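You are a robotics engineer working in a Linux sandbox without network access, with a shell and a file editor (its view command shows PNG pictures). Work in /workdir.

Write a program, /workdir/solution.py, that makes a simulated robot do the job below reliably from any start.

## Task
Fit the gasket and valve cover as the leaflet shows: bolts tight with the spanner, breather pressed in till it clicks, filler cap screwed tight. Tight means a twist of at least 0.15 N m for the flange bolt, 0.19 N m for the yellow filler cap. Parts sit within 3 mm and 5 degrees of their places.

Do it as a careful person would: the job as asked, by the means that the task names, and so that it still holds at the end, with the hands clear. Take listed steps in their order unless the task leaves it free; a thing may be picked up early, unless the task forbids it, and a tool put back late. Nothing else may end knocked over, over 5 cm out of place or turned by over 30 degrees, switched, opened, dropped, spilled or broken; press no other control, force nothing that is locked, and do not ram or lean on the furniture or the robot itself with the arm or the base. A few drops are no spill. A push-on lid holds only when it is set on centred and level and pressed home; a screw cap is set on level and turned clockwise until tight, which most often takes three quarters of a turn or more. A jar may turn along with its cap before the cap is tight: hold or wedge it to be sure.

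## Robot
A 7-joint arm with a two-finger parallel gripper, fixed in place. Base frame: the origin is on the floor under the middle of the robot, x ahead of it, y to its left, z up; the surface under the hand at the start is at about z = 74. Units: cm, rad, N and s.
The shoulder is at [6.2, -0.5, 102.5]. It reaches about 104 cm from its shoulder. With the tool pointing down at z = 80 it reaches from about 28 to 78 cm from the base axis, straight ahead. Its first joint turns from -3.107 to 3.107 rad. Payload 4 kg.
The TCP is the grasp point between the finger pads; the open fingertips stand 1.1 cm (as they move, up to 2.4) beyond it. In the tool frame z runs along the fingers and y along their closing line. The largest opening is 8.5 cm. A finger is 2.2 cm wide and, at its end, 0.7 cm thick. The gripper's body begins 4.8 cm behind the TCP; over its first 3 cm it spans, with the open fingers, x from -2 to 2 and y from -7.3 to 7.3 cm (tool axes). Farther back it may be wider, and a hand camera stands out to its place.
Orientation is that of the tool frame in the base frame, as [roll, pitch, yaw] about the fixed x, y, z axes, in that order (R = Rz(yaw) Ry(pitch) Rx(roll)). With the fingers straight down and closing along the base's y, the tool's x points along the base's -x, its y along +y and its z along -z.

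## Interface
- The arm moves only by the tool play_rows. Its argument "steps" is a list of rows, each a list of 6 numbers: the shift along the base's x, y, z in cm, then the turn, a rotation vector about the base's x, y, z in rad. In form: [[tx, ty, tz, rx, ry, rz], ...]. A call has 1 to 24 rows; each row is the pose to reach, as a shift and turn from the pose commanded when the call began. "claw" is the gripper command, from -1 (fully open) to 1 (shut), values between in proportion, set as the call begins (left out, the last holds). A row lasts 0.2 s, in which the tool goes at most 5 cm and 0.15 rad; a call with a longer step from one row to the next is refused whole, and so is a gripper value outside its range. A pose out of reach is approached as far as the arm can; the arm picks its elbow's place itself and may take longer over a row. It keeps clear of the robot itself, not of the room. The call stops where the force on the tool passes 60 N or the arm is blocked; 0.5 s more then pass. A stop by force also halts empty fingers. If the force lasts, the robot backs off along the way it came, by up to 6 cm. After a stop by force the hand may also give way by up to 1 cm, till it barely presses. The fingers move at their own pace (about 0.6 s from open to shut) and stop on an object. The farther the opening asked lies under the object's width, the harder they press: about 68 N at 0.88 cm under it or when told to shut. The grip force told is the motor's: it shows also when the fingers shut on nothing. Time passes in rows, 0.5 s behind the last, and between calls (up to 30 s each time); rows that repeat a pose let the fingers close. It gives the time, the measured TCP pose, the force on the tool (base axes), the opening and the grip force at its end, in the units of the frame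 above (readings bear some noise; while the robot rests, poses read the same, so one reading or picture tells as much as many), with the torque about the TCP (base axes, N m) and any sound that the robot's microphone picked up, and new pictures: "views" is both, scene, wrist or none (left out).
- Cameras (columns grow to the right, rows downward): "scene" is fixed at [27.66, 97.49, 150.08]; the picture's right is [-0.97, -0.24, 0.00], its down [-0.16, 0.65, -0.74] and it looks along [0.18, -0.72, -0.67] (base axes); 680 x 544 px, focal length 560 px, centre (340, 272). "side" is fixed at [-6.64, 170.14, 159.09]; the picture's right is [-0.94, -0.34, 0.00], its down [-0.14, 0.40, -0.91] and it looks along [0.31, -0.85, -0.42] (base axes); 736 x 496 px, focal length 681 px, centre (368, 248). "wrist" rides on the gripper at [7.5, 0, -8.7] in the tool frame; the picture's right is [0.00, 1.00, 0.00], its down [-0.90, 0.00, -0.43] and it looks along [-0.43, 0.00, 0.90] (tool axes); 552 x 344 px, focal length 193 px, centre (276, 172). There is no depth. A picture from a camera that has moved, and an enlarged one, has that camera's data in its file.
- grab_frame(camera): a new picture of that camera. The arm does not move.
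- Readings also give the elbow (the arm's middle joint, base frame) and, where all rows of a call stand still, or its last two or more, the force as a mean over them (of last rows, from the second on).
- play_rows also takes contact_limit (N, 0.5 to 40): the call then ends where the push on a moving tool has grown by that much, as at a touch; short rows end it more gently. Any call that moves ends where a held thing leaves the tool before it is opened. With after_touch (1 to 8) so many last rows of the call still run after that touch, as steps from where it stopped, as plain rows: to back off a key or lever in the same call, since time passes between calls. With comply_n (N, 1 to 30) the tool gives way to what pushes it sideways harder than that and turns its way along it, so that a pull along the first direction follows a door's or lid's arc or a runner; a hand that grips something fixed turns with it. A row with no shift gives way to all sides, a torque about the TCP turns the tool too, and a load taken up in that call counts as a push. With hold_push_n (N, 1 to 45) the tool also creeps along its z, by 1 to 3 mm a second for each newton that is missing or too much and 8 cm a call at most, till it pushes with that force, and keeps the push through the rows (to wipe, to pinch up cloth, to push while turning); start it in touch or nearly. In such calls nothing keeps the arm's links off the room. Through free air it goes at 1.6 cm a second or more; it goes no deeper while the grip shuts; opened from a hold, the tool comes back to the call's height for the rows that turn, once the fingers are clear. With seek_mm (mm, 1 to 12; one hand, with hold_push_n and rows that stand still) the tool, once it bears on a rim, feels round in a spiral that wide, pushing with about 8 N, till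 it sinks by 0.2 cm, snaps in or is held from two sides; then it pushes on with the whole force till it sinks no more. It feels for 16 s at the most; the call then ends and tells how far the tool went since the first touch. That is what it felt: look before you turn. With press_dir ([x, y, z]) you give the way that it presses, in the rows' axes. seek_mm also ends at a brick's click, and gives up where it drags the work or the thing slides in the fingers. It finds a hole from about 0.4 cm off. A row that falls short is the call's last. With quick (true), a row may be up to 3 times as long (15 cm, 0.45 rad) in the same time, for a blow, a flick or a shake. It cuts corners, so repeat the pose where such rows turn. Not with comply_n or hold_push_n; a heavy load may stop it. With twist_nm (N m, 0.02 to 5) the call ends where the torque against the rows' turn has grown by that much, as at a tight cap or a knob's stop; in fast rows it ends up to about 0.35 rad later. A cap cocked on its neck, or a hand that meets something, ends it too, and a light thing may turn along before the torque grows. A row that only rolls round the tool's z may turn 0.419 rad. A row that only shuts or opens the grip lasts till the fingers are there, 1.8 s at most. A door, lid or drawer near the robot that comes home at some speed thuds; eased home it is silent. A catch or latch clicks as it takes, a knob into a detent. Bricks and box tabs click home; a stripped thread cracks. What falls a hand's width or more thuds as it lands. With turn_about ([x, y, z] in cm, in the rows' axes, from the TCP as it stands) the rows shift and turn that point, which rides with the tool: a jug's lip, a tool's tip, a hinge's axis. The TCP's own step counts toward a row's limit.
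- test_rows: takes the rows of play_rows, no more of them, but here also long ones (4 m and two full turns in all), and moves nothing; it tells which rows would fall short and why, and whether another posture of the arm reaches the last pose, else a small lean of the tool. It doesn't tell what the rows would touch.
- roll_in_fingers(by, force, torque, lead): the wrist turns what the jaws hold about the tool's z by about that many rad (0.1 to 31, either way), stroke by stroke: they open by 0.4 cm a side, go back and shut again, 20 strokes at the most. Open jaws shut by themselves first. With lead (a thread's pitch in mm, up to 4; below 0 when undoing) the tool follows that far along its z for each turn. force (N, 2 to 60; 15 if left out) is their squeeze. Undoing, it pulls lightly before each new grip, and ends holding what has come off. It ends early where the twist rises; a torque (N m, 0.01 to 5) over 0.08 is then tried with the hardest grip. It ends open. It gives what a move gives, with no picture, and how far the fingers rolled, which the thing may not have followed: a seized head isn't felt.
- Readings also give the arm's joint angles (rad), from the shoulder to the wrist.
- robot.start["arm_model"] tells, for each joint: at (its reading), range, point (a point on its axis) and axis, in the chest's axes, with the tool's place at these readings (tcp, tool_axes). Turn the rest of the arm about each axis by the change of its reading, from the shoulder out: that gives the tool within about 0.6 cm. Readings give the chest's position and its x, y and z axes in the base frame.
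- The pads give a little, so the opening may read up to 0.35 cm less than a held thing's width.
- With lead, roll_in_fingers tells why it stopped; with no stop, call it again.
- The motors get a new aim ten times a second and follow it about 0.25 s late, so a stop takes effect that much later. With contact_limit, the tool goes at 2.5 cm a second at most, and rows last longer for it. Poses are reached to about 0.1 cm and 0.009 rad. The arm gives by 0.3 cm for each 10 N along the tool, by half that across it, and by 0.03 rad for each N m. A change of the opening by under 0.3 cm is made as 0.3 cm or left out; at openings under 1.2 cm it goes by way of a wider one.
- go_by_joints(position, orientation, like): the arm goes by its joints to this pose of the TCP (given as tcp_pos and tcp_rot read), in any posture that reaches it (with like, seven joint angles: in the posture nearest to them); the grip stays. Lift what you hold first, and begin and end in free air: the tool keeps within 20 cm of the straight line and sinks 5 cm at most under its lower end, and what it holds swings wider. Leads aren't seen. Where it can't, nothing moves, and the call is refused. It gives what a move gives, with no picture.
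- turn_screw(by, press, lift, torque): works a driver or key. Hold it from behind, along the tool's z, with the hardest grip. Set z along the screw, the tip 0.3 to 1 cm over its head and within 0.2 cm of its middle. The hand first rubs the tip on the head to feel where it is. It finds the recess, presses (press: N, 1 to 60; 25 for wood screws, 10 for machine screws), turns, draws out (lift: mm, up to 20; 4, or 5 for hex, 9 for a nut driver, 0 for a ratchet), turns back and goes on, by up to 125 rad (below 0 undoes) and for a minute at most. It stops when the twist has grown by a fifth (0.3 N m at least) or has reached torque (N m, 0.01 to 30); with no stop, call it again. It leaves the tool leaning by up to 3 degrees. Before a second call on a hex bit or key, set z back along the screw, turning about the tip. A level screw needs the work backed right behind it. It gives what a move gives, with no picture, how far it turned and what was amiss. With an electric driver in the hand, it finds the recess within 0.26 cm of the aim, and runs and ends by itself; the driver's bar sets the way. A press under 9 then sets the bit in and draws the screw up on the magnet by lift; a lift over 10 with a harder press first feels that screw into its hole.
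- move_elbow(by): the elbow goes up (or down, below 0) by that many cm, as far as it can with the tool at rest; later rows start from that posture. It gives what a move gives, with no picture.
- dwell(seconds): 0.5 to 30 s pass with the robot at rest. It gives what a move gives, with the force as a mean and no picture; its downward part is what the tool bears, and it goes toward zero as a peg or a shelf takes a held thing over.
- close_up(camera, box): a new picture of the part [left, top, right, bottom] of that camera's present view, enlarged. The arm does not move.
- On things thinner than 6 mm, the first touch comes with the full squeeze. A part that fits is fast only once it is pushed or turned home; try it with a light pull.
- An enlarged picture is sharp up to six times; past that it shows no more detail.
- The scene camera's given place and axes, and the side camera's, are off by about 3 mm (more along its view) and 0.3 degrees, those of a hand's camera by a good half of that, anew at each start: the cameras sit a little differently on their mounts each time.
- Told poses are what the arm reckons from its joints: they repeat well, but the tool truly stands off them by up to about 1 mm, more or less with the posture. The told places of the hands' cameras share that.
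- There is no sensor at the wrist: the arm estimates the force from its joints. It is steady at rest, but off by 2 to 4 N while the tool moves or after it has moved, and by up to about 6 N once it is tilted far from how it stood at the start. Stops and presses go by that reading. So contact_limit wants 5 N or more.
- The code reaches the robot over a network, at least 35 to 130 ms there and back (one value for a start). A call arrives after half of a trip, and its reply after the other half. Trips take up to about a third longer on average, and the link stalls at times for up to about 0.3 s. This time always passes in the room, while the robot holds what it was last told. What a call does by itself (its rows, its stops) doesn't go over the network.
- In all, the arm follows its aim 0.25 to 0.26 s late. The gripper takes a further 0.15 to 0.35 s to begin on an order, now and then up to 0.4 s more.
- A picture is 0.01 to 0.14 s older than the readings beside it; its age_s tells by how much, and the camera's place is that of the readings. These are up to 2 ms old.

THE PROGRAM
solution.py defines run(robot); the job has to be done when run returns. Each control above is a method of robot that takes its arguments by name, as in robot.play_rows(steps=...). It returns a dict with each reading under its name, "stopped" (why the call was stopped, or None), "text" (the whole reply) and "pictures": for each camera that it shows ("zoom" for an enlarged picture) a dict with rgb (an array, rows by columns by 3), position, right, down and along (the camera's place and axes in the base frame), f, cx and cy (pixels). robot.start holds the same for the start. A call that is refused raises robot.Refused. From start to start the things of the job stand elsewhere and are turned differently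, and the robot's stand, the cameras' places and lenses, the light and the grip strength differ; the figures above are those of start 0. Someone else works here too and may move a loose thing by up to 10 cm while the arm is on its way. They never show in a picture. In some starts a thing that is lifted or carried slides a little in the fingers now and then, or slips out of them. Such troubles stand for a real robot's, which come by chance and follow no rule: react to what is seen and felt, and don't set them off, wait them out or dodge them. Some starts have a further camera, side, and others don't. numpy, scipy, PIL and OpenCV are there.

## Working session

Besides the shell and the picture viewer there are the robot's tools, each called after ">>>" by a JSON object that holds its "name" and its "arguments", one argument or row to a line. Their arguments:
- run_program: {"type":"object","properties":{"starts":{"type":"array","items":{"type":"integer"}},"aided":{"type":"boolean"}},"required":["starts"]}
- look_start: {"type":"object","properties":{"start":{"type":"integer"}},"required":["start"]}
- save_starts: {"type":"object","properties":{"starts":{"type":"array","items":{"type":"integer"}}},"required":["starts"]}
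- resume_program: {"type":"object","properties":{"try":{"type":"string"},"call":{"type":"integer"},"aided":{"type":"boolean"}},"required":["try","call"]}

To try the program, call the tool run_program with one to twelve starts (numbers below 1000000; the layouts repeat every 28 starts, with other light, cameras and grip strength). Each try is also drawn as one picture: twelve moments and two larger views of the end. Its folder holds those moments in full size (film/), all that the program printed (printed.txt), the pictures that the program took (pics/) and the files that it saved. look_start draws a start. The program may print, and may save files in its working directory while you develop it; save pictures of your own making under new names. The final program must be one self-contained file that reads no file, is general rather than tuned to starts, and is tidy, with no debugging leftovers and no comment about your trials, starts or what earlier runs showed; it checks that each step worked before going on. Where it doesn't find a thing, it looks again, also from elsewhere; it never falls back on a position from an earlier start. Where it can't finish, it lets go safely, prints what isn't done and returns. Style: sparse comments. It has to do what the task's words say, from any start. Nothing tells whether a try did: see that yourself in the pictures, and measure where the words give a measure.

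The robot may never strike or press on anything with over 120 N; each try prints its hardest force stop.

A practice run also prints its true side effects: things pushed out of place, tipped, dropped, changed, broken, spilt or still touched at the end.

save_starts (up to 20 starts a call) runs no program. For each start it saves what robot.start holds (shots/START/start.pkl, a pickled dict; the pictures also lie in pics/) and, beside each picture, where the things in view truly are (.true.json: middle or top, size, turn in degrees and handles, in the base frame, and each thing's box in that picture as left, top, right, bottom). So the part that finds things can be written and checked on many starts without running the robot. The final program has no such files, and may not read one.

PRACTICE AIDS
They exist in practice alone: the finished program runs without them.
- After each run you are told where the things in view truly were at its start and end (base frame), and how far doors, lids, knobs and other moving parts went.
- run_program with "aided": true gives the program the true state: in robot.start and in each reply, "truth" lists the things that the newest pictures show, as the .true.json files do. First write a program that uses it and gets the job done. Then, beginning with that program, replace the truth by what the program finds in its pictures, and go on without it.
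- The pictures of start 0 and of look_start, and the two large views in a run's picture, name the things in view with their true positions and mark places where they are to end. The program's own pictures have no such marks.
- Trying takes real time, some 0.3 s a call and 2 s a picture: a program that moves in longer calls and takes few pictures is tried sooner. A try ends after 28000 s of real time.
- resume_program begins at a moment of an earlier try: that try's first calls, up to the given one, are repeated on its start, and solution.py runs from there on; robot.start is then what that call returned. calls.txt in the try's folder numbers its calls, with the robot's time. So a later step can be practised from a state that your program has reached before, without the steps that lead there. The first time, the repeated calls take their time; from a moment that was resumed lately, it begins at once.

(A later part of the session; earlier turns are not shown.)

```bash
cd /workdir && cat src/h_hand.py
```

```text
# ---------------------------------------------------------------- taking and setting down

def cloud(points, spacing, radius, margin=0.0):
    """Spheres that fill the box round points, widened by margin."""
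    low, high = points.min(0) - margin * (X + Y), points.max(0) + margin * (X + Y)
    return balls(*[np.linspace(a, b, int(np.ceil((b - a) / spacing)) + 1) for a, b in zip(low, high)], radius)


def towards(goals, room=1.4, rise=HOVER):
    """What it costs a hold to bring its part to one of the goals and to open there by room."""
    def onward(hold, obstacles):
        way = easiest(goals, hold.held, obstacles, (hold.width, min(hold.width + room, FULLY_OPEN)), rise=rise)
        return way and way[0]

    return onward


def remembered(onward):
    memo = {}

    def cost(hold, obstacles):
        key = tuple(np.round(hold.held(np.eye(3)).ravel(), 1))
        if key not in memo:
            memo[key] = onward(hold, obstacles)
        return memo[key]

    return cost


def laid(part, places, held, width):
    """The places, tipped as far as the hand's lean demands and raised till part and fingers clear the bench."""
    result = []
    for place in places:
        fingers = (place * held.inv()).R[:, 2]
        excess = np.arccos(np.clip(-fingers[2], -1, 1)) - 0.87
        if excess > (1.5 if part.size < 10 else 0):
            continue
        place = place.turned(unit(np.cross(Z, fingers)) * excess) if excess > 0 else place
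        tips = carried(place * held.inv(), hand_spheres(round(width, 1)))
        lowest = min(place(part.shape.points)[:, 2].min(), (tips[:, 2] - tips[:, 3]).min() - 0.06)
        result.append(place if part is spanner else place.shifted((TABLE - lowest) * Z))
    return result


class Hand:
    def __init__(self, arm, bench):
        self.arm, self.bench = arm, bench
        self.part = self.width = self.held = self.gripped = self.planned = self.likeness = self.origin = None
        self.blocked = []

    @property
    def thing(self):
        return self.arm.pose * self.held

    def holds(self, part, thing):
        """The part's holds, but for those that have just failed."""
        marks = 5 * np.eye(3)
        return [hold for hold in HOLDS[part]
                if all(np.abs(thing(hold.tool(marks)) - tool(marks)).max() > 0.7 for tool in self.blocked)]

    def locate(self, part, guess=None):
        """Where a loose part lies, after a nudge if it lies so that it could not be made out or gripped."""
        bench = self.bench
        try:
            thing = bench.locate(part, guess)
        except Missing:
            score, thing = max(bench.doubtful, key=lambda doubt: doubt[0], default=(0, None))
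            if score < 0.08:
                raise
            bench.loose[part].append(thing)
        else:
            if len(self.blocked) < 3:
                return thing
        return bench.locate(part, self.drag(part, thing))

    def take(self, part, onward):
        """Picks up a part in a hold that onward accepts, first moving it to a better place if need be."""
        bench, onward = self.bench, remembered(onward)

        def direct(thing, obstacles, count=None):
            holds = (h for h in self.holds(part, thing) if h.direct and not (count and onward(h, obstacles) is None))
            return choose_hold(islice(holds, count), thing, obstacles, onward)

        def effort(thing):
            obstacles = bench.obstacles(thing)
            choice = direct(thing, obstacles)
            return choice[0] if choice else 50 + (not choose_hold(HOLDS[part], thing, obstacles, lambda *_: 0))

        thing = None if part in bench.lost else min(bench.loose[part], key=effort, default=None)
        for _ in range(5):
            thing = self.locate(part, thing)
            choice = direct(thing, bench.obstacles(thing))
            if choice:
                return self.grasp(part, thing, *choice[1:])
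            thing = (self.move_aside(part, thing, partial(direct, count=12)) or self.make_room(part, thing)
                     or self.drag(part, thing))
        raise Trouble("the %s cannot be taken as it is needed" % part.name)

    def free_places(self, part, near, obstacles):
        top, middle, rest = self.bench.top, part.shape.middle * (X + Y), part.rests[0]
        if part is spanner:
            yield from part.twins(top * flat([*SPANNER_REST, -TABLE], -np.pi / 2) * rest.shifted(-middle))
            return
        lying = rest.shifted(Z * (TABLE - rest(part.shape.points)[:, 2].min()) - middle)
        footprint = cloud(lying(part.shape.points) * (X + Y) + Z * (TABLE + 0.4), 1.0, 0.3, 1.2 if part.large else 3.5)
        spots = [top([x, y, -TABLE]) for x in range(-16, 9, 3) for y in range(-50, 51, 3)]
        spots.sort(key=lambda p: np.linalg.norm((p - near)[:2]) + 2 * abs(np.linalg.norm((p - SHOULDER)[:2]) - 54))
        for p in spots:
            if obstacles.gaps(np.r_[p + Z * (TABLE + 7.1), 7.0][None]) > 0:
                for yaw in np.arange(12) * np.pi / 6:
                    if obstacles.gaps(carried(flat(p, yaw), footprint)).min() > 0:
                        yield flat(p, yaw) * lying

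    def move_aside(self, part, thing, suits=lambda *_: True):
        """Lays a part down in a free place that suits; returns where, or None if it cannot be reached."""
        obstacles = self.bench.obstacles(thing)
        places = list(islice((p for p in self.free_places(part, thing.p, obstacles) if suits(p, obstacles)), 24))
        onward = remembered(lambda hold, _: towards(laid(part, places, hold.held, hold.width))(hold, obstacles))
        choose = partial(choose_hold, self.holds(part, thing), thing, obstacles, onward)
        choice = choose() or choose(clearance=-0.12)
        say('aside', part.name, len(places), bool(choice), (self.bench.top.inv() * thing).p)  # DEV
        if not choice:
            return None
        self.grasp(part, thing, *choice[1:])
        return self.put_down(places)

    def make_room(self, part, thing):
        """Moves away a loose neighbour of a part that cannot be reached."""
        bench, spheres = self.bench, carried(thing, cloud(part.shape.points, 1.5, 0))
        near = [(Boxes(other.boxes(pose)).gaps(spheres).min(), other, pose)
                for other in PARTS for pose in bench.loose[other] if pose is not thing]
        for gap, other, pose in sorted(near, key=lambda n: n[0]):
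            if gap < 3 and self.move_aside(other, bench.locate(other, pose)):
                return thing
        return None

    def drags(self, part, thing):
        """The ways to draw a part towards open bench, best first, as (shift, tool pose, posture above it)."""
        obstacles, middle = self.bench.obstacles(thing), thing(part.shape.middle)
        outwards = unit(next(self.free_places(part, middle, obstacles)).p - middle)

        def room(shift):
            return obstacles.gaps(carried(thing.shifted(shift), part.specks), first=1)

        def merit(shift):
            near_edge = max(-21 - self.bench.top.inv()(middle + shift)[0], 0)
            return np.minimum(room(shift), 6).mean() + 0.4 * shift @ outwards - 3 * near_edge

        spots = thing(part.skin[part.normals @ thing.R[2] > 0.8])
        spots = spots[np.linalg.norm(spots - middle, axis=1).argsort()][::len(spots) // 4 + 1]
        starts = list(islice((pose for pose in touches(spots) if ease(pose, obstacles, (0,), clearance=-0.3)), 30))
        for shift in sorted((d * heading(k * np.pi / 12) for d in (5, 2.5) for k in range(24)), key=merit, reverse=True):
            if min(room(t * shift).min() for t in np.linspace(0, 1, 9)) > min(room(ORIGIN).min(), 0) - 0.15:
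                for pose in (start.shifted(-0.5 * unit(shift) * part.round) for start in starts):
                    ways = [ease(pose.shifted(t * shift), obstacles, (0,), clearance=-0.5) for t in (0, 0.5, 1)]
                    if all(ways):
                        yield shift, pose, ways[0][1]

    def drag(self, part, thing):
        """Slides a part along under the shut fingertips; returns where to."""
        arm, loose = self.arm, self.bench.loose[part]
        dev_mark(DEV['job'], 'stuck')  # DEV
        shift, pose, q = next(self.drags(part, thing), (None,) * 3)
        if not pose:
            raise Trouble("the %s cannot be reached" % part.name)
        say('rake', part.name, shift, pose.R[:, 2])  # DEV
        arm.grip(0)
        self.bench.go(pose.shifted(HOVER * way_out(pose)), q)
        arm.line(pose.shifted(0.7 * Z), contact_limit=10)
        arm.shift(-1.7 * Z, step=0.15, contact_limit=6)
        last()  # DEV
        arm.shift(shift, step=0.22, hold_push_n=8, press_dir=[0, 0, -1], contact_limit=25)
        last()  # DEV
        arm.shift(HOVER * way_out(pose), contact_limit=25)
        arm.grip(3)
        loose.remove(thing)
        loose.append(thing.shifted(shift))
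        self.blocked = []
        return loose[-1]

    def grasp(self, part, thing, hold, q):
        arm, bench, up = self.arm, self.bench, HOVER * way_out(thing * hold.tool)
        arm.grip(hold.gape)
        bench.go((thing * hold.tool).shifted(up), q)
        fit = Fit(bench.pictures(part, thing), part.shape.moved(Pose(R=thing.R)), Pose(thing.p), FLAT_FREEDOM, 0.4)
        now = fit.pose * Pose(R=thing.R)
        say('grasp', part.name, HOLDS[part].index(hold), hold.cost, hold.gape, hold.tool, 'hover', thing.inv() * now, fit.quality)  # DEV
        if fit.quality < 0.3 or part.apart(now, thing) > (0.8 if part.large else 0.45):
            raise Trouble("the %s is no longer where it was" % part.name)
        if part.round and abs(thing.R[2, 0]) > 0.8:
            now.R = thing.R
        goal = now * hold.tool
        arm.settle(goal, contact_limit=10)
        self.blocked.append(goal)
        if np.linalg.norm(arm.pose.p - goal.p) < 0.25:
            spare = arm.pose(Z * fingertip(hold.width))[2] - TABLE
            if part in (gasket, spanner) and spare < 0.25:
                arm.shift(-(spare + 0.05) * Z)
            arm.grip(hold.width - 0.35 if part is gasket else 0)
        if abs(arm.opening - hold.width) > 0.3:
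            last()  # DEV
            arm.grip(hold.gape)
            arm.shift(up)
            raise Trouble("the %s was not gripped" % part.name)
        bench.loose[part].remove(thing)
        self.part, self.width, self.origin, self.blocked, arm.dropped = part, arm.opening, now, [], False
        self.held = self.gripped = hold.held.shifted(arm.pose.inv()(goal.p) * (X + Z))
        self.planned = hold.held
        self.likeness = None if part.large else Likeness(self.picture(), part.shape.placed(self.thing))
        caught = arm.lift(goal.shifted(up), step=0.8, contact_limit=25)
        self.check()
        if caught:
            arm.line(goal, contact_limit=25)
            self.release(hold.gape, up)
            self.blocked.append(goal)
            raise Trouble("the %s does not come free" % part.name)

    def check(self):
        arm, part = self.arm, self.part
        if arm.dropped or arm.opening < 0.15:
            self.part, self.bench.lost[part] = None, self.thing(part.shape.middle)
            raise Trouble("the %s slipped out of the fingers" % part.name)
        if abs(arm.opening - self.width) > 0.35:
            self.width = arm.opening
            raise Trouble("the %s has shifted in the fingers" % part.name)

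    def picture(self):
        return self.arm.snap((self.arm.pose * self.gripped)(self.part.shape.points), margin=1.2)

    def follow(self, held):
        """Takes note of where the part now sits in the hand; plans are made anew only after a real slide."""
        say('follow', self.held.inv() * held, dev_err(self.part, self.arm.pose * held, self.arm.pose))  # DEV
        self.held = held
        change = self.planned * held.inv()
        if np.linalg.norm(change.p) > 0.4 or np.linalg.norm(rotvec(change.R)) > 0.06:
            self.planned = held

    def sight(self, views):
        """Fits the held part, which can slide and pitch between the pads; returns whether it was seen well."""
        pads = Pose(Z * (fingertip(self.arm.opening) - 0.5))
        shape, freedom, reach, needed = self.part.shape, (0.6, 0.04, 0.4, 0.02, 0.2, 0.02), 0.6, 0.4
        if self.part is spanner:
            shape, freedom, reach, needed = Shape(JAWS, any_edge), (0.4, 0.03, 0.04, 0.01, 0.1, 0.01), 0.3, 0.7
            pads.R = self.held.R
        fit = Fit(views, shape.moved(pads.inv() * self.held), self.arm.pose * pads, freedom, reach)
        say('sight', fit.quality)  # DEV
        if fit.quality > needed:
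            self.follow(self.arm.pose.inv() * fit.pose * pads.inv() * self.held)
        return fit.quality > needed

    def watch(self):
        """Follows any slide of the part in the fingers."""
        self.check()
        if self.part.large:
            if not self.sight(self.bench.pictures(self.part, self.thing)):
                raise Trouble("the %s has turned in the fingers" % self.part.name)
        elif self.part is not spanner or not self.sight([self.arm.snap(self.thing.p, margin=2.2)]):
            self.follow(self.likeness.slide(self.picture()) * self.gripped)

    def carry(self, goals, room=1.4, rise=HOVER):
        """Brings the part over the goal that is easiest to reach, and returns that goal."""
        for _ in range(4):
            planned = self.planned
            goal = self.hover(goals, room, rise)
            self.watch()
            if self.planned is planned:
                return goal
        raise Trouble("the %s keeps sliding in the fingers" % self.part.name)

    def hover(self, goals, room=1.4, rise=HOVER):
        widths = (self.width, min(self.width + room, FULLY_OPEN))
        way = easiest(goals, self.planned, self.bench.obstacles(), widths, rise=rise, clearance=-0.05)
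        if not way:
            raise Trouble("the %s cannot be brought to its place" % self.part.name)
        _, goal, q = way
        tool, load = goal * self.planned.inv(), carried(self.held, cloud(self.part.shape.points, 3.0, 0.1))
        try:
            self.bench.go(tool.shifted(rise * way_out(tool)), q, load)
        finally:
            self.check()
        return goal

    def steer(self, goal, point=ORIGIN):
        """Brings the part to goal, most exactly at its point."""
        stop = self.arm.settle(goal * self.held.inv(), self.held(point), contact_limit=10)
        self.check()
        return stop

    def lower(self, goal, force, beyond=0.4):
        """Lowers the part until it bears on something; returns how far above goal that is."""
        for _ in range(2):
            before = self.thing.p[2] - goal.p[2]
            self.arm.shift(-(before + beyond) * Z, step=0.15, contact_limit=force)
            self.check()
            left = self.thing.p[2] - goal.p[2]
            if left < 0.3:
                break
        return left

    def release(self, width, away=HOVER * Z):
        """Lets go and draws back; returns where the part was left."""
        part, thing, self.part = self.part, self.part.plain(self.thing), None
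        self.bench.loose[part].append(thing)
        self.arm.grip(min(width, FULLY_OPEN))
        self.arm.shift(away, step=0.8, contact_limit=25)
        return thing

    def put_down(self, places):
        goal = self.hover(laid(self.part, places, self.planned, self.width))
        if not self.part.large:
            self.watch()
        self.steer(goal.shifted(0.7 * Z))
        self.lower(goal, 8, beyond=0.15)
        return self.release(self.width + 1.4)

    def let_go(self):
        """Gets clear after a mishap, laying down whatever is still held."""
        arm = self.arm
        if self.part is None and arm.reply["finger_force"] > 5:
            arm.grip(min(arm.opening + 1.2, FULLY_OPEN))
        arm.shift(3 * Z, contact_limit=25)
        for _ in range(2):
            if self.part:
                with suppress(Trouble):
                    self.put_down(list(islice(self.free_places(self.part, self.origin.p, self.bench.obstacles()), 60)))
        if self.part:
            arm.shift((TABLE - self.thing.p[2]) * Z, step=0.4, contact_limit=8)
            self.release(self.width + 1.4)
```

```bash
cd /workdir && cat src/f_bench.py
```

```text
# ---------------------------------------------------------------- keeping track of the bench

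# What is fixed round the cylinder head, as boxes from the middle of its foot.
FIXTURES = ([((-27, -64, -5), (60, 64, 0)), ((-9, -14, 0), (9, 14, 0.8)),
             ((-5.5, -13, 0), (5.5, 13, HEAD_HEIGHT)), ((-1.8, -11, 0), (1.8, 11, HEAD_HEIGHT + 2.6)),
             ((-19, -8, 0), (-16, 8, 2.2)), ((-19, -10, 0), (-16, 10, 0.4)),
             ((-19, 19.5, 0), (-16, 22.5, 2.2)), ((-19, 17.7, 0), (-16, 24.3, 0.4)),
             ((-19.3, -34, 0), (-15.7, -20, 0.4)), ((-2.2, -38.5, 0), (0.2, -22.5, 0.9))]
            + [((-19.3, y - 0.5, 0), (-15.7, y + 0.5, 1.6)) for y in (-31.5, -22.5)]
            + [((-8.7, y - 31.1, 0), (6.7, y - 29.9, 1.4)) for y in (-7.4, -2, 2, 7.4)]
            + [((x - 1, y - 1, HEAD_HEIGHT - 2), (x + 1, y + 1, HEAD_HEIGHT)) for x, y in BOLT_HOLES]
            + [((x - 0.45, y - 0.45, 0), (x + 0.45, y + 0.45, z)) for s in (-1, 1) for x, y, z in (
                (-17.5, 9 * s, 0.85), (-17.5, 21 + 2.4 * s, 0.85), (-17.5, -27 + 6.2 * s, 0.85),
                (-7.7, 12.7 * s, 1.25), (7.7, 12.7 * s, 1.25))])
SPANNER_REST = (-17.5, -27)
SURVEY = ((-12, -26), (-15, 8), (-14, 42), (6, 32))
SURVEY_AGAIN = ((10, 4), (6, -18), (-19, -10), (-19, 24), (0, 20), (0, 52), (-8, -46))
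OUTLOOKS = sorted(((turn, back, aside, more) for turn in (0, 0.4, -0.4, 0.9, -0.9, 1.5, -1.5, np.pi)
                   for back in (0, 0.15, -0.15, 0.3, -0.3, 0.45, 0.6, 0.8) for aside in (0, 0.2, -0.2, 0.5, -0.5, 0.7, -0.7)
                   for more in (0, 4, 9)), key=lambda o: abs(o[0]) + 2 * np.hypot(o[1], o[2]) + 0.08 * o[3])


def corners(frame, x, y):
    return frame([[i * x, j * y, 0] for i in (-1, 1) for j in (-1, 1)])


class Bench:
    """What is where, and the looking that finds it out."""

    def __init__(self, arm):
        self.arm = arm
        self.head = self.leaflet = None
        self.loose = {part: [] for part in PARTS}
        self.fitted = {part: [] for part in PARTS}
        self.lost, self.doubtful = {}, []

    @property
    def top(self):
        return self.head.at_height(TABLE)

    def obstacles(self, skip=None, extra=()):
        items = [(self.top, low - 0.1 * (X + Y), high + 0.1 * (X + Y)) for low, high in FIXTURES]
        sheet = self.leaflet * Pose(R=rot(Y * np.arctan2(LEAFLET[0], LEAFLET[2])))
        items.append((sheet, (-1.2, -LEAFLET[1] - 1.2, 0), (14, LEAFLET[1] + 1.2, np.hypot(*LEAFLET[::2]) + 1)))
        for part in PARTS:
            for pose in self.loose[part] + self.fitted[part]:
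                items += part.boxes(pose) if pose is not skip else []
        return Boxes(items + list(extra))

    def hiding(self):
        return HEAD.placed(self.head) + [piece for pose in self.fitted[cover] for piece in COVER.placed(pose)]

    def go(self, goal, q, *load):
        self.arm.go(goal, self.obstacles(), q, *load)

    def look(self, target, distance, yaw=None, unlike=(), axis=ORIGIN):
        """Brings the hand camera to see target steeply, but well aside from the views unlike round axis, if it can."""
        across = np.eye(3) - np.outer(axis, axis)
        outward = heading(bearing(target - SHOULDER))
        yaw = bearing(outward) if yaw is None else yaw
        obstacles = self.obstacles()
        for turn, back, aside, more in OUTLOOKS:
            tilt = np.cross(outward, Z) * back + outward * aside
            sight = rot(tilt) @ Z
            if any(unit(across @ sight) @ unit(across @ (view.pose.p - target)) > np.cos(0.42) for view in unlike):
                continue
            pose = self.arm.eye(target, distance + more, yaw + turn, tilt)
            q = posture(pose, 0.25)
            beam = np.array([np.r_[target + sight * d, 1.0] for d in range(7, 18, 2)])
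            if q is not None and obstacles.gaps(beam).min() > 0 and obstacles.to_arm(q, hand_spheres(FULLY_OPEN)) > 2:
                self.arm.go(pose, obstacles, q)
                return True
        return False

    def balance(self, view, camera):
        rgb, seen = view.plan(self.top * Pose([-8, 0, 0]), (17, 60), 0.5)
        colour = np.median(rgb[seen], 0)
        self.arm.gain[camera] = self.arm.gain[camera] * BENCH_COLOUR * colour.sum() / colour

    def find_head(self):
        arm = self.arm
        plate = find_plate([arm.cameras["scene"], arm.cameras["wrist"]])
        for turn in (0.7, -1.4, 0.7):
            if plate is None:
                arm.play([arm.aim.turned(Z * a, SHOULDER) for a in np.linspace(0, turn, 24)], contact_limit=25)
                plate = find_plate([arm.snap(arm.pose.p, camera, 999) for camera in ("scene", "wrist")])
        if plate is None:
            raise Missing("the cylinder head was not found")
        self.head = plate.at_height(TABLE + HEAD_HEIGHT)
        self.balance(arm.cameras["scene"], "scene")
        self.leaflet = find_leaflet(arm.snap(plate.p, "scene", 999), self.top) or self.top * Pose(13 * X)
        self.look(self.top([-12, 0, 0]), 42, self.head.yaw)
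        self.balance(arm.snap(self.head.p, margin=999), "wrist")
        self.head = Fit([arm.snap(corners(self.head, 7.6, 13), margin=3)], HEAD, self.head, (2, 2, 0, 0, 0, 0.1), 2.0).pose
        pads = Shape([finger_pieces(arm.opening, Pose())[k] for k in (0, 1, 4, 5)], finger_cue)
        fingers = Fit([arm.snap(arm.pose(pads.points), margin=0.3)], pads, arm.pose, [0.3] * 3 + [0.005] * 3, 0.4)
        block, fits = self.top * Pose([-17.5, 0, 2.2]), []
        for turn in (1.4, 0, -1.4):
            self.look(block.p, 24, self.head.yaw + turn)
            fits.append(Fit([arm.snap(block(BLOCK.points), margin=2)], BLOCK, block, (1, 1, 0.3, 0, 0, 0.05), 0.7))
        arm.correction["wrist"], block = calibrate([fingers], fits)
        dev_log('cal', fingers.quality, *[f.quality for f in fits])  # DEV
        fit = Fit(self.ear_views(self.head), HEAD, self.head, (1, 1, 0, 0, 0, 0.05), 0.8, finest=0.15)
        say('head', fit.pose, fit.quality, 'corr', arm.correction["wrist"], 'block', fit.pose.inv() * block)  # DEV
        if fit.quality < 0.4:
            raise Trouble("the cylinder head was not seen clearly")
        self.head = fit.pose

    def ear_views(self, frame):
        """Enlarged pictures of the four bolt holes, with the hand turned either way so that its errors cancel."""
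        views = []
        for turn in (-1.4, 1.4):
            if self.look(frame.p, 30, self.head.yaw + turn, views[:1]):
                views += [self.arm.snap(frame([0.8 * x, y, 0]), margin=4) for x, y in BOLT_HOLES]
        if not views:
            raise Trouble("the cylinder head cannot be looked at")
        return views

    def pictures(self, part, pose):
        if not part.large:
            return [self.arm.snap(pose(part.shape.points), margin=1.5)]
        height = part.shape.points[:, 2].max()
        return [self.arm.snap(pose(cuboid((-7.6, 3 * s, 0), (7.6, 13 * s, height))), margin=1) for s in (-1, 1)]

    def scan(self, place):
        area = self.top * Pose([place[0], place[1], 0])
        self.look(area.p, 42, self.head.yaw)
        view = self.arm.snap(corners(area, 15, 24))
        return {part: find(view, part, (area, (20, 28)), self.hiding()) for part in PARTS}

    def survey(self):
        scans = [self.scan(place) for place in SURVEY]
        for part in PARTS:
            middle, known = part.shape.middle, self.loose[part]
            for fit in sorted((fit for scan in scans for fit in scan[part]), key=lambda f: -f.score):
                if len(known) < part.count and all(np.linalg.norm(fit.pose(middle) - p(middle)) > 1 for p in known):
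                    known.append(part.plain(fit.pose))
            dev_log(part.name, *[(np.round(f.pose.p[:2]).tolist(), round(float(f.score), 2), round(float(f.quality), 2)) for s in scans for f in s[part]])  # DEV
        say('survey', *[dev_err(part, pose) for part in PARTS for pose in self.loose[part]])  # DEV

    def measure(self, part, guess):
        """The pose of a part that lies near guess, from two or three sides; None if it is not there."""
        views, middle, slim = [], part.shape.middle, part.breadth < 3
        hiding = self.hiding() if guess(middle)[2] < self.head.p[2] - 2 else []
        for sides in (1, 2, 3):
            look = partial(self.look, guess(middle), 26 if part.large else 20, unlike=views)
            if look(axis=guess.R[:, 0] * slim) or look():
                views += self.pictures(part, guess)
            if not views:
                break
            score, other = match(views, part, self.obstacles()) if sides == 3 else (0, None)
            fit = identify(views, part, [guess, other] if score > 0.05 else [guess], hiding)
            say('measure', part.name, sides, fit.quality, float(score), dev_err(part, fit.pose))  # DEV
            if fit.quality > 0.35:
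                guess = part.plain(fit.pose)
            if sides > 1 and fit.quality > part.sure - 0.15 * (score > 0.12):
                return self.at_rest(part, guess, views, hiding)
        return None

    def at_rest(self, part, pose, views, hiding):
        """The usual way of lying that is nearest to pose, unless the part seems to be propped on something."""
        rest = min((flat(pose.p * (X + Y), pose.yaw) * r for r in part.rests), key=partial(part.apart, pose))
        rest = part.plain(Fit(views, part.shape, rest, part.freedom, 0.3, hiding).pose)
        propped = part.large or self.obstacles().gaps(carried(rest, part.specks)).min() < -0.2
        say('rest', part.apart(pose, rest), propped, dev_err(part, rest))  # DEV
        return rest if part.apart(pose, rest) < (0.25 if part.round else 0.6) + 0.4 * (not propped) else pose

    def search(self, part, place):
        """Looks round a place for a part that may lie any way up and on top of anything."""
        above = np.r_[place[:2], TABLE + 40]
        target = above - Z * (min(self.obstacles().hit(above, -Z[None])[0][0], 40) - 1)
        views, rejected = [], []
        for _ in range(3):
            if self.look(target, 42, unlike=views):
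                views.append(self.arm.snap(circle(target, 24 if part.large else 19)))
        while views and len(rejected) < 3:
            score, guess = match(views, part, self.obstacles(extra=rejected))
            say('search', part.name, len(views), float(score), guess, dev_err(part, guess))  # DEV
            if score < (0.04 if part is bolt else 0.1):
                break
            pose = self.measure(part, guess)
            if pose:
                return pose
            rejected.append((guess, part.shape.points.min(0), part.shape.points.max(0)))
            self.doubtful.append((score - 0.002 * np.linalg.norm(guess.p - self.lost.get(part, place)), guess))
        return None

    def locate(self, part, guess=None):
        """Where a loose part lies now. If it is not at guess, it is looked for nearby and then all over."""
        if guess:
            self.loose[part].remove(guess)
            self.lost[part] = guess(part.shape.middle)
        pose, self.doubtful = guess and self.measure(part, guess), []
        last = self.lost.get(part, self.head.p)
        places = [last] + [self.top([x, y, 0]) for x, y in SURVEY + SURVEY_AGAIN]
        for place in sorted(places, key=lambda p: np.linalg.norm(p - last)):
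            pose = pose or self.search(part, place)
        if not pose:
            raise Missing("the %s was not found" % part.name)
        self.lost.pop(part, None)
        self.loose[part] = [other for other in self.loose[part] if part.apart(other, pose) > 1] + [pose]
        return pose
```

```bash
cd /workdir && cat src/a_base.py src/c_fit.py src/c_match.py
```

```text
from contextlib import suppress
from functools import lru_cache, partial
from itertools import islice, product

import numpy as np
import cv2
from scipy.optimize import least_squares, minimize
from scipy.ndimage import gaussian_filter
from scipy.spatial import ConvexHull
from scipy.spatial.transform import Rotation

X, Y, Z = np.eye(3)
ORIGIN = np.zeros(3)


# ---------------------------------------------------------------- geometry

def unit(v):
    v = np.asarray(v, float)
    return v / np.linalg.norm(v, axis=-1, keepdims=True)


def wrap(a, period=2 * np.pi):
    return (a + period / 2) % period - period / 2


def rot(v):
    return cv2.Rodrigues(np.asarray(v, float))[0]


def rotvec(R):
    return Rotation.from_matrix(R).as_rotvec()


def heading(a):
    return np.array([np.cos(a), np.sin(a), 0.0])


def bearing(v):
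    return float(np.arctan2(v[1], v[0]))


class Pose:
    def __init__(self, p=(0, 0, 0), R=None):
        self.p = np.array(p, float)
        self.R = np.eye(3) if R is None else np.array(R, float)

    def __mul__(self, other):
        return Pose(self(other.p), self.R @ other.R)

    def __call__(self, points):
        return np.asarray(points, float) @ self.R.T + self.p

    def inv(self):
        return Pose(-self.R.T @ self.p, self.R.T)

    def shifted(self, d):
        return Pose(self.p + d, self.R)

    def at_height(self, z):
        return Pose([self.p[0], self.p[1], z], self.R)

    def turned(self, v, about=None):
        about = self.p if about is None else np.asarray(about, float)
        R = rot(v)
        return Pose(about + R @ (self.p - about), R @ self.R)

    @property
    def yaw(self):
        return bearing(self.R[:, 0])


def flat(p, yaw):
    return Pose(p, rot(Z * yaw))


def down(p, yaw):
    """Fingers straight down, the hand camera standing out towards yaw."""
    x = heading(yaw)
    return Pose(p, np.column_stack([x, np.cross(-Z, x), -Z]))


class View:
    def __init__(self, picture, correction=None):
        axes = np.column_stack([picture[k] for k in ("right", "down", "along")])
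        u, _, vt = np.linalg.svd(axes)
        self.told = Pose(picture["position"], u @ vt)
        self.pose = self.told if correction is None else self.told * correction
        self.f = float(picture["f"])
        self.c = np.array([picture["cx"], picture["cy"]], float) - 0.5
        self.rgb = np.ascontiguousarray(picture["rgb"], dtype=np.uint8)
        self.size = np.array(self.rgb.shape[1::-1])

    def project(self, points):
        q = (np.asarray(points, float) - self.pose.p) @ self.pose.R
        return self.c + self.f * q[..., :2] / np.maximum(q[..., 2:], 0.1)

    def ray(self, uv):
        q = (np.asarray(uv, float) - self.c) / self.f
        return unit(np.concatenate([q, np.ones_like(q[..., :1])], -1) @ self.pose.R.T)

    def on_level(self, uv, z):
        d = self.ray(uv)
        return self.pose.p + d * (z - self.pose.p[2]) / d[..., 2:]

    def inside(self, uv, margin=0):
        return np.all((uv >= margin) & (uv <= self.size - 1 - margin), axis=-1)

    def plan(self, frame, half, step):
        """The picture redrawn on the xy plane of frame: columns along x, rows along y."""
        xs, ys = (np.arange(-round(h / step), round(h / step) + 1) * step for h in half)
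        gx, gy = np.meshgrid(xs, ys)
        uv = self.project(frame(np.stack([gx, gy, 0 * gx], -1))).astype(np.float32)
        return cv2.remap(self.rgb, uv[..., 0], uv[..., 1], cv2.INTER_LINEAR), self.inside(uv)


# ---------------------------------------------------------------- fitting shapes to pictures

def circle(centre, radius, n=32, axis=2):
    a = np.arange(n) * 2 * np.pi / n
    return np.roll(np.column_stack([np.cos(a), np.sin(a), 0 * a]), axis + 1, 1) * radius + centre


def cuboid(low, high, bevel=0.0):
    corners = np.stack(np.meshgrid(*zip(low, high)), -1).reshape(-1, 3).astype(float)
    if not bevel:
        return corners
    inward = np.sign(corners.mean(0) - corners) * bevel
    outs = unit([[1, 0, 0], [0, 1, 0], [0, 0, 1], [1, 1, 0], [1, 0, 1], [0, 1, 1], [1, 1, 1]])
    return np.vstack([corners + inward * (1 - out) for out in outs])


def post(x, y, profile, n=32):
    """An upright solid of revolution from (height, radius) pairs."""
    return np.vstack([circle([x, y, z], r, n) for z, r in profile])


def rod(profile, n=32):
    """A solid of revolution round x from (x, radius) pairs."""
    return np.vstack([circle([x, 0, 0], r, n, 0) for x, r in profile])


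class Shape:
    """Convex pieces that stand out by cue, and the rims of holes that stand out by rim_cue."""

    def __init__(self, pieces=(), cue=None, rims=(), rim_cue=None):
        self.pieces, self.cue, self.rims, self.rim_cue = list(pieces), cue, list(rims), rim_cue
        self.points = np.vstack(self.pieces + self.rims)
        self.middle = (self.points.min(0) + self.points.max(0)) / 2

    def placed(self, pose):
        return [pose(piece) for piece in self.pieces]

    def moved(self, pose):
        return Shape(self.placed(pose), self.cue, [pose(rim) for rim in self.rims], self.rim_cue)


def shadow(view, pieces, grow=0):
    """The part of the picture that convex pieces cover."""
    mask = np.zeros(view.rgb.shape[:2], np.uint8)
    for piece in pieces:
        uv = np.clip(view.project(piece), -2e4, 2e4)
        cv2.fillConvexPoly(mask, cv2.convexHull(np.round(uv * 16).astype(np.int32)), 1, shift=4)
    return cv2.dilate(mask, np.ones((2 * grow + 1,) * 2, np.uint8)) > 0


def sample(image, uv):
    """Values of a picture at a grid of places, which has two axes before the last."""
    uv = uv.astype(np.float32)
    return cv2.remap(image, uv[..., 0], uv[..., 1], cv2.INTER_LINEAR, borderMode=cv2.BORDER_REPLICATE)


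def lookup(mask, uv):
    at = np.clip(np.round(uv), 0, np.array(mask.shape[1::-1]) - 1).astype(int)
    return mask[at[..., 1], at[..., 0]]


def outline(view, pose, pieces):
    """Points on the outline of the pieces, and the outward normals in the picture."""
    points, normals = [], []
    for piece in pieces:
        uv = view.project(pose(piece))
        loop = cv2.convexHull(uv.astype(np.float32), returnPoints=False)[:, 0]
        loop = np.r_[loop, loop[0]]
        sides = np.diff(uv[loop], axis=0)
        run = np.r_[0, np.cumsum(np.linalg.norm(sides, axis=1) + 1e-9)]
        n = int(np.clip(run[-1] / 4, 14, 300))
        at = (np.arange(n) + 0.5) * run[-1] / n
        points.append(np.column_stack([np.interp(at, run, piece[loop, k]) for k in range(3)]))
        normals.append(unit(sides[np.searchsorted(run, at) - 1][:, ::-1] * [1, -1] + 1e-9))
    points, normals = np.vstack(points), np.vstack(normals)
    uv, body = view.project(pose(points)), shadow(view, [pose(piece) for piece in pieces])
    keep = view.inside(uv, 2) & ~lookup(body, uv + 2 * normals) & ~lookup(body, uv + 4 * normals)
    return points[keep], normals[keep]


class Edges:
    """Where a picture shows an edge near each outline point."""

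    def __init__(self, view, image, pose, pieces, reach, hidden):
        points, normals = outline(view, pose, pieces)
        keep = ~lookup(hidden, view.project(pose(points)))
        self.view, self.points, self.normals = view, points[keep], normals[keep]
        self.found, self.weight, self.scale = np.zeros((0, 2)), np.zeros(0), 1.0
        if not keep.any():
            return
        world = pose(self.points)
        uv = view.project(world)
        self.scale = view.f / np.median((world - view.pose.p) @ view.pose.R[:, 2])
        span = float(np.clip(reach * self.scale, 2.5, 60))
        side = self.normals[:, None, ::-1] * [1, -1]

        def across(picture, middle, along):
            line = middle[:, None] + along[:, None] * self.normals[:, None]
            return sum(sample(picture, line + k * side).astype(np.float32) for k in (-1.5, -0.5, 0.5, 1.5)) / 4

        along = np.arange(-np.ceil(span) - 3, np.ceil(span) + 3.1, 0.5)
        profile = across(image, uv, along)
        fall, drop = (profile[:, 6 - k:len(along) - 6 - k] - profile[:, 6 + k:len(along) - 6 + k] for k in (2, 5))
        if profile.ndim == 3:
            fall, drop = np.linalg.norm(fall, axis=2), np.linalg.norm(drop, axis=2)
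        along, fall = along[7:-7], fall + 0.5 * drop
        peak = (fall[:, 1:-1] >= fall[:, :-2]) & (fall[:, 1:-1] > fall[:, 2:])
        liking = peak * np.sqrt(np.maximum(fall[:, 1:-1], 0)) * np.exp(-0.4 * (along / span) ** 2)
        rows, best = np.arange(len(uv)), liking.argmax(1)
        self.found = uv + along[best, None] * self.normals
        self.weight = np.clip(drop[rows, best + 1], 0, 1) ** 2 * (liking.max(1) > 0)

        # The edge lies where half of the outer colour is mixed in, whatever the shading inside.
        colours = across(view.rgb, self.found, np.arange(-3.25, 3.3, 0.5))
        inner, outer = colours[:, :2].mean(1), colours[:, -2:].mean(1)
        tone = unit(inner + 3)
        axis = outer - inner - 0.95 * tone * np.sum((outer - inner) * tone, 1, keepdims=True)
        mix = np.einsum("nkc,nc->nk", colours - inner[:, None], axis)
        mix /= np.sum((outer - inner) * axis, 1, keepdims=True) + 1e-3
        self.found += np.clip(3.5 - 0.5 * np.clip(mix, 0, 1).sum(1, keepdims=True), -1.5, 1.5) * self.normals

    def misses(self, pose):
        return np.sum((self.view.project(pose(self.points)) - self.found) * self.normals, 1)


def nudge(x):
    return Pose(x[:3], rot(x[3:]))


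class Fit:
    """The pose of a shape in some views; freedom is how far it may be off along and round its own axes.

    quality is the share of the outline that lies on an edge.
    """

    def __init__(self, views, shape, guess, freedom, reach=0.5, hiding=(), finest=0.05):
        freedom = np.array(freedom, float)
        free = np.flatnonzero(freedom)
        layers = []
        for view in views:
            hidden = shadow(view, list(hiding) + finger_pieces(view.opening, view.tool), 4)
            if shape.cue is finger_cue:
                hidden[:] = False
            layers += [(view, cue(view.rgb).astype(np.float32), pieces, hidden)
                       for cue, pieces in ((shape.cue, shape.pieces), (shape.rim_cue, shape.rims)) if cue]
        x = np.zeros(6)
        for r in np.geomspace(reach, finest, 6):
            self.edges = [Edges(view, image, guess * nudge(x), pieces, r, hidden)
                          for view, image, pieces, hidden in layers]
            weight = np.concatenate([e.weight for e in self.edges])
            spread = np.concatenate([np.full(len(e.weight), max(0.3 * r * e.scale, 0.5)) for e in self.edges])
            for _ in range(4):
                miss = self.misses(guess * nudge(x)) / spread
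                J = np.column_stack([(self.misses(guess * nudge(x + 1e-4 * np.eye(6)[k])) / spread - miss) / 1e-4
                                     for k in free])
                w = 0.25 * weight / (1 + miss ** 2 / 2) ** 2
                stiff = freedom[free] ** -2.0
                x[free] -= np.linalg.solve(J.T @ (w[:, None] * J) + np.diag(stiff), J.T @ (w * miss) + stiff * x[free])
        self.pose = guess * nudge(x)
        on_edge = (np.abs(self.misses(self.pose)) < 2.5 * spread) & (weight > 0.2)
        self.quality = on_edge.sum() / max(len(on_edge), 20)
        dev_fit(self, views)  # DEV

    def misses(self, pose):
        return np.concatenate([e.misses(pose) for e in self.edges])


def spot(view, shape, rest, cue, area, hiding=(), count=1):
    """Likely poses of a shape that lies as rest says, anywhere in area (frame, half sizes), best first."""
    frame, half = area
    pieces = shape.placed(rest)
    low, high = np.vstack(pieces).min(0), np.vstack(pieces).max(0)
    middle, size = (low + high) / 2, np.linalg.norm((high - low)[:2])
    step = 0.25 if size > 20 else 0.1
    frame = frame.at_height(middle[2] + 0.2 * (high[2] - low[2]))
    xs, ys = (np.arange(-round(h / step), round(h / step) + 1) * step for h in half)
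    uv = view.project(frame(np.stack(np.meshgrid(xs, ys, [0]), -1)[:, :, 0]))
    image = cue(view.rgb) * ~shadow(view, list(hiding) + finger_pieces(view.opening, view.tool), 2)
    plan = sample(image.astype(np.float32), uv) * view.inside(uv)
    n = int(size / 2 / step) + 7
    angles = np.arange(0, 2 * np.pi, min(0.17, 4 * step / size))
    best, turn = np.full(plan.shape, -1.0), np.zeros(plan.shape)
    for angle in angles:
        body = np.zeros((2 * n + 1,) * 2, np.uint8)
        for piece in pieces:
            xy = ((piece - middle) @ rot(Z * angle).T)[:, :2] / step + n
            cv2.fillConvexPoly(body, cv2.convexHull(np.round(xy * 16).astype(np.int32)), 1, shift=4)
        ring = cv2.dilate(body, cv2.getStructuringElement(cv2.MORPH_ELLIPSE, (11, 11))) - body
        score = cv2.filter2D(plan, -1, body / body.sum() - ring / ring.sum(), borderType=cv2.BORDER_CONSTANT)
        turn[score > best], best = angle, np.maximum(best, score)
    found = []
    for _ in range(count):
        _, score, _, (col, row) = cv2.minMaxLoc(best)
        pose = frame * flat([xs[col], ys[row], middle[2] - frame.p[2]], turn[row, col]) * Pose(-middle) * rest
        found.append((score, pose))
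        xy = ((np.vstack(pieces) - middle) @ rot(Z * turn[row, col]).T)[:, :2] / step + (col, row)
        cv2.fillConvexPoly(best, cv2.convexHull(np.round(xy).astype(np.int32)), -1)
    return found


# ---------------------------------------------------------------- matching things in any pose

DICE = np.random.default_rng(1)


def posed(rows, points):
    """The points under each row of shift and turn."""
    return points @ Rotation.from_rotvec(rows[:, 3:]).as_matrix().transpose(0, 2, 1) + rows[:, None, :3]


def breed(score, rows, spread, rounds, kept=30, brood=12):
    """The best rows of shift and turn, after trying ever closer round the better ones."""
    marks = score(rows)
    for shrink in np.geomspace(1, 0.1, rounds):
        order = np.argsort(-marks)[:kept]
        a, b, c = rows[DICE.choice(order, (3, kept * brood))]
        young = a + (b - c) * DICE.random((len(a), 1)) ** 3 + DICE.normal(size=a.shape) * spread * shrink
        rows, marks = np.vstack([rows[order], young]), np.r_[marks[order], score(young)]
    return rows[np.argsort(-marks)[:kept]]


def skin(pieces, count):
    """Points spread evenly over the outside of the pieces, and the normals there."""
    hulls = [ConvexHull(np.vstack([piece, piece - 1e-3 * Z])) for piece in pieces]
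    corners = np.vstack([hull.points[hull.simplices] for hull in hulls])
    area = np.linalg.norm(np.cross(corners[:, 1] - corners[:, 0], corners[:, 2] - corners[:, 0]), axis=1)
    faces = DICE.choice(len(area), 20 * count, p=area / area.sum())
    points = np.einsum("nk,nkc->nc", DICE.dirichlet((1, 1, 1), len(faces)), corners[faces])
    normals = np.vstack([hull.equations[:, :3] for hull in hulls])[faces]
    room = 99.0 * np.all([((points + 0.01 * normals) @ hull.equations[:, :3].T + hull.equations[:, 3]).max(1) > 0
                          for hull in hulls], axis=0)
    chosen = []
    for _ in range(count):
        chosen.append(room.argmax())
        room = np.minimum(room, np.linalg.norm(points - points[chosen[-1]], axis=1))
    return points[chosen], normals[chosen]


class Trace:
    """How much each place in a view speaks for a part, beyond what the known things there account for."""

    def __init__(self, view, part, known):
        self.view, self.part = view, part
        self.rays = view.ray(np.stack(np.meshgrid(*(np.arange(0, n, 2) for n in view.size)), -1))
        self.depth, which = known.hit(view.pose.p, self.rays)
        cue = cv2.blur(part.cue(view.rgb).astype(np.float32), (3, 3))[::2, ::2]
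        tint = cv2.blur(greenness(view.rgb), (3, 3))[::2, ::2]
        usual = np.full(cue.shape, 0.35, np.float32)
        for k in np.unique(which[which != 0]) if part is not cap else ():
            there = which == k
            if part is spanner and k > 0 and np.median(cue[there]) > 0.5:
                cue[there] *= ramp(tint[there] - np.median(tint[there]), 0.012, 0.04)
            usual[there] = max(0.35, np.percentile(cue[there], 70))
        too_wide = np.ones([int(1.3 * part.breadth * view.f / (view.pose.p[2] - TABLE) / 2) | 1] * 2)
        usual = np.maximum(usual, cv2.morphologyEx(cue, cv2.MORPH_OPEN, too_wide))
        fingers = shadow(view, finger_pieces(view.opening, view.tool), 6)[::2, ::2]
        self.signs = (cue - cv2.dilate(usual, np.ones((5, 5)))) * ~fingers

    def score(self, rows):
        points = posed(rows, self.part.skin)
        sight = points - self.view.pose.p
        far, uv = np.linalg.norm(sight, axis=2), self.view.project(points)
        facing = np.abs((posed(rows * [0, 0, 0, 1, 1, 1], self.part.normals) * sight).sum(2)) / far
        shown = self.view.inside(uv) & (far < lookup(self.depth, uv / 2) + 0.5)
        return (sample(self.signs, uv / 2) * facing * shown - ramp(points[..., 2], TABLE, TABLE - 2)).mean(1)

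    def seeds(self, count):
        """Rows of shift and turn that put some point of the part where this view speaks for it."""
        part = self.part
        liking = np.maximum(cv2.blur(self.signs, (3, 3)), 0).ravel() ** 2 * np.isfinite(self.depth.ravel()) + 1e-12
        at = DICE.choice(len(liking), count, p=liking / liking.sum())
        far = np.minimum(self.depth.ravel()[at], 99) - DICE.exponential(0.6 + 0.08 * part.size, count)
        tilt = DICE.normal(size=(count, 2)) * DICE.random((count, 1)) * (0.5 if part.size > 10 else 3)
        turn = Rotation.from_euler("xyz", np.column_stack([tilt, DICE.uniform(0, 2 * np.pi, count)]))
        places = self.view.pose.p + self.rays.reshape(-1, 3)[at] * far[:, None]
        return np.column_stack([places - turn.apply(DICE.choice(part.skin, count)), turn.as_rotvec()])


def match(views, part, known):
    """The pose of a part that best accounts for what the views show besides the known things, and how well."""
    traces = [Trace(view, part, known) for view in views]

    def score(rows):
        return np.mean([trace.score(rows) for trace in traces], 0)

    spread = np.repeat([0.3 + 0.04 * part.size, 0.1 + 1.5 / part.size], 3)
    rows = np.vstack([breed(score, trace.seeds(2500), spread, 8, 20, 10)[:4] for trace in traces * 2])
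    best = breed(score, rows, spread / 2, 14)[:1]
    return score(best)[0], part.plain(nudge(best[0]))


def surface(view, pieces, uv, margin):
    """How far along each ray the nearest of the pieces lies, grown by margin; inf where none does."""
    rays, depth = view.ray(uv), np.full(len(uv), np.inf)
    for piece in pieces:
        planes = ConvexHull(np.vstack([piece + margin * d for d in (X, Y, Z, -X, -Y, -Z)])).equations
        slope = rays @ planes[:, :3].T + 1e-9
        t = -(planes[:, :3] @ view.pose.p + planes[:, 3]) / slope
        enter, leave = np.where(slope < 0, t, 0).max(1), np.where(slope > 0, t, np.inf).min(1)
        depth = np.where(enter < leave, np.minimum(depth, enter + margin), depth)
    return depth


def edge_field(rgb, blur=0.3):
    """Edges as vectors at twice their angle, so that their sign does not count."""
    layers = np.dstack([np.sqrt(rgb + 4.0), 10 * np.log((rgb[..., 1] + 15.0) / (rgb[..., 2] + 15.0))])
    gx, gy = (gaussian_filter(layers, (1, 1, 0), order=o) for o in ((0, 1, 0), (1, 0, 0)))
    tensor = ((gx + 1j * gy) ** 2).sum(2) + 1e-9
    field = 1.3 * tensor / np.sqrt(np.abs(tensor)) / (0.15 + np.sqrt(gaussian_filter(np.abs(tensor), 3)))
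    return cv2.GaussianBlur(np.dstack([field.real, field.imag]).astype(np.float32), (0, 0), blur)


class Likeness:
    """The edges that a held thing showed the hand camera when it was gripped."""

    def __init__(self, view, pieces):
        field = edge_field(view.rgb)
        uv = np.argwhere(shadow(view, pieces, 10) & (np.linalg.norm(field, axis=2) > 0.55))[:, ::-1]
        uv = DICE.permutation(uv)[:2500]
        depth = surface(view, pieces, uv, 0.15)
        keep = depth < surface(view, finger_pieces(view.opening, view.tool), uv, 0.08)
        self.pads = Pose(Z * (fingertip(view.opening) - 0.5))
        self.points = (view.tool * self.pads).inv()(view.pose.p + view.ray(uv[keep]) * depth[keep, None])
        self.edges = field[uv[keep, 1], uv[keep, 0]]

    def slide(self, view):
        """How the thing has moved in the tool's frame since then."""
        frame, loose = view.tool * self.pads, np.array([0.5, 0.04, 0.25, 0.01, 0.2, 0.01])

        def score(field, n, rows):
            seen = sample(field, view.project(frame(posed(rows, self.points[:n]))))
            return (seen * self.edges[:n]).mean((1, 2)) / (1 + 0.01 * ((rows / loose) ** 2).sum(1))

        rough, fine = partial(score, edge_field(view.rgb, 3), 250), partial(score, edge_field(view.rgb), 1200)
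        still = np.zeros((1, 6))
        rows = breed(rough, DICE.normal(size=(3000, 6)) * loose, loose / 6, 5)
        best = breed(fine, np.vstack([rows, still]), loose / 12, 12, 12, 8)[:1]
        ends = frame(posed(np.vstack([still, best]), self.points)) - view.pose.p
        shown = np.linalg.norm(np.cross(unit(ends[0]), ends[1]), axis=1).max()
        self.gain, self.best = shown, best[0]  # DEV
        return self.pads * nudge(best[0] * (shown > 0.13)) * self.pads.inv()
```

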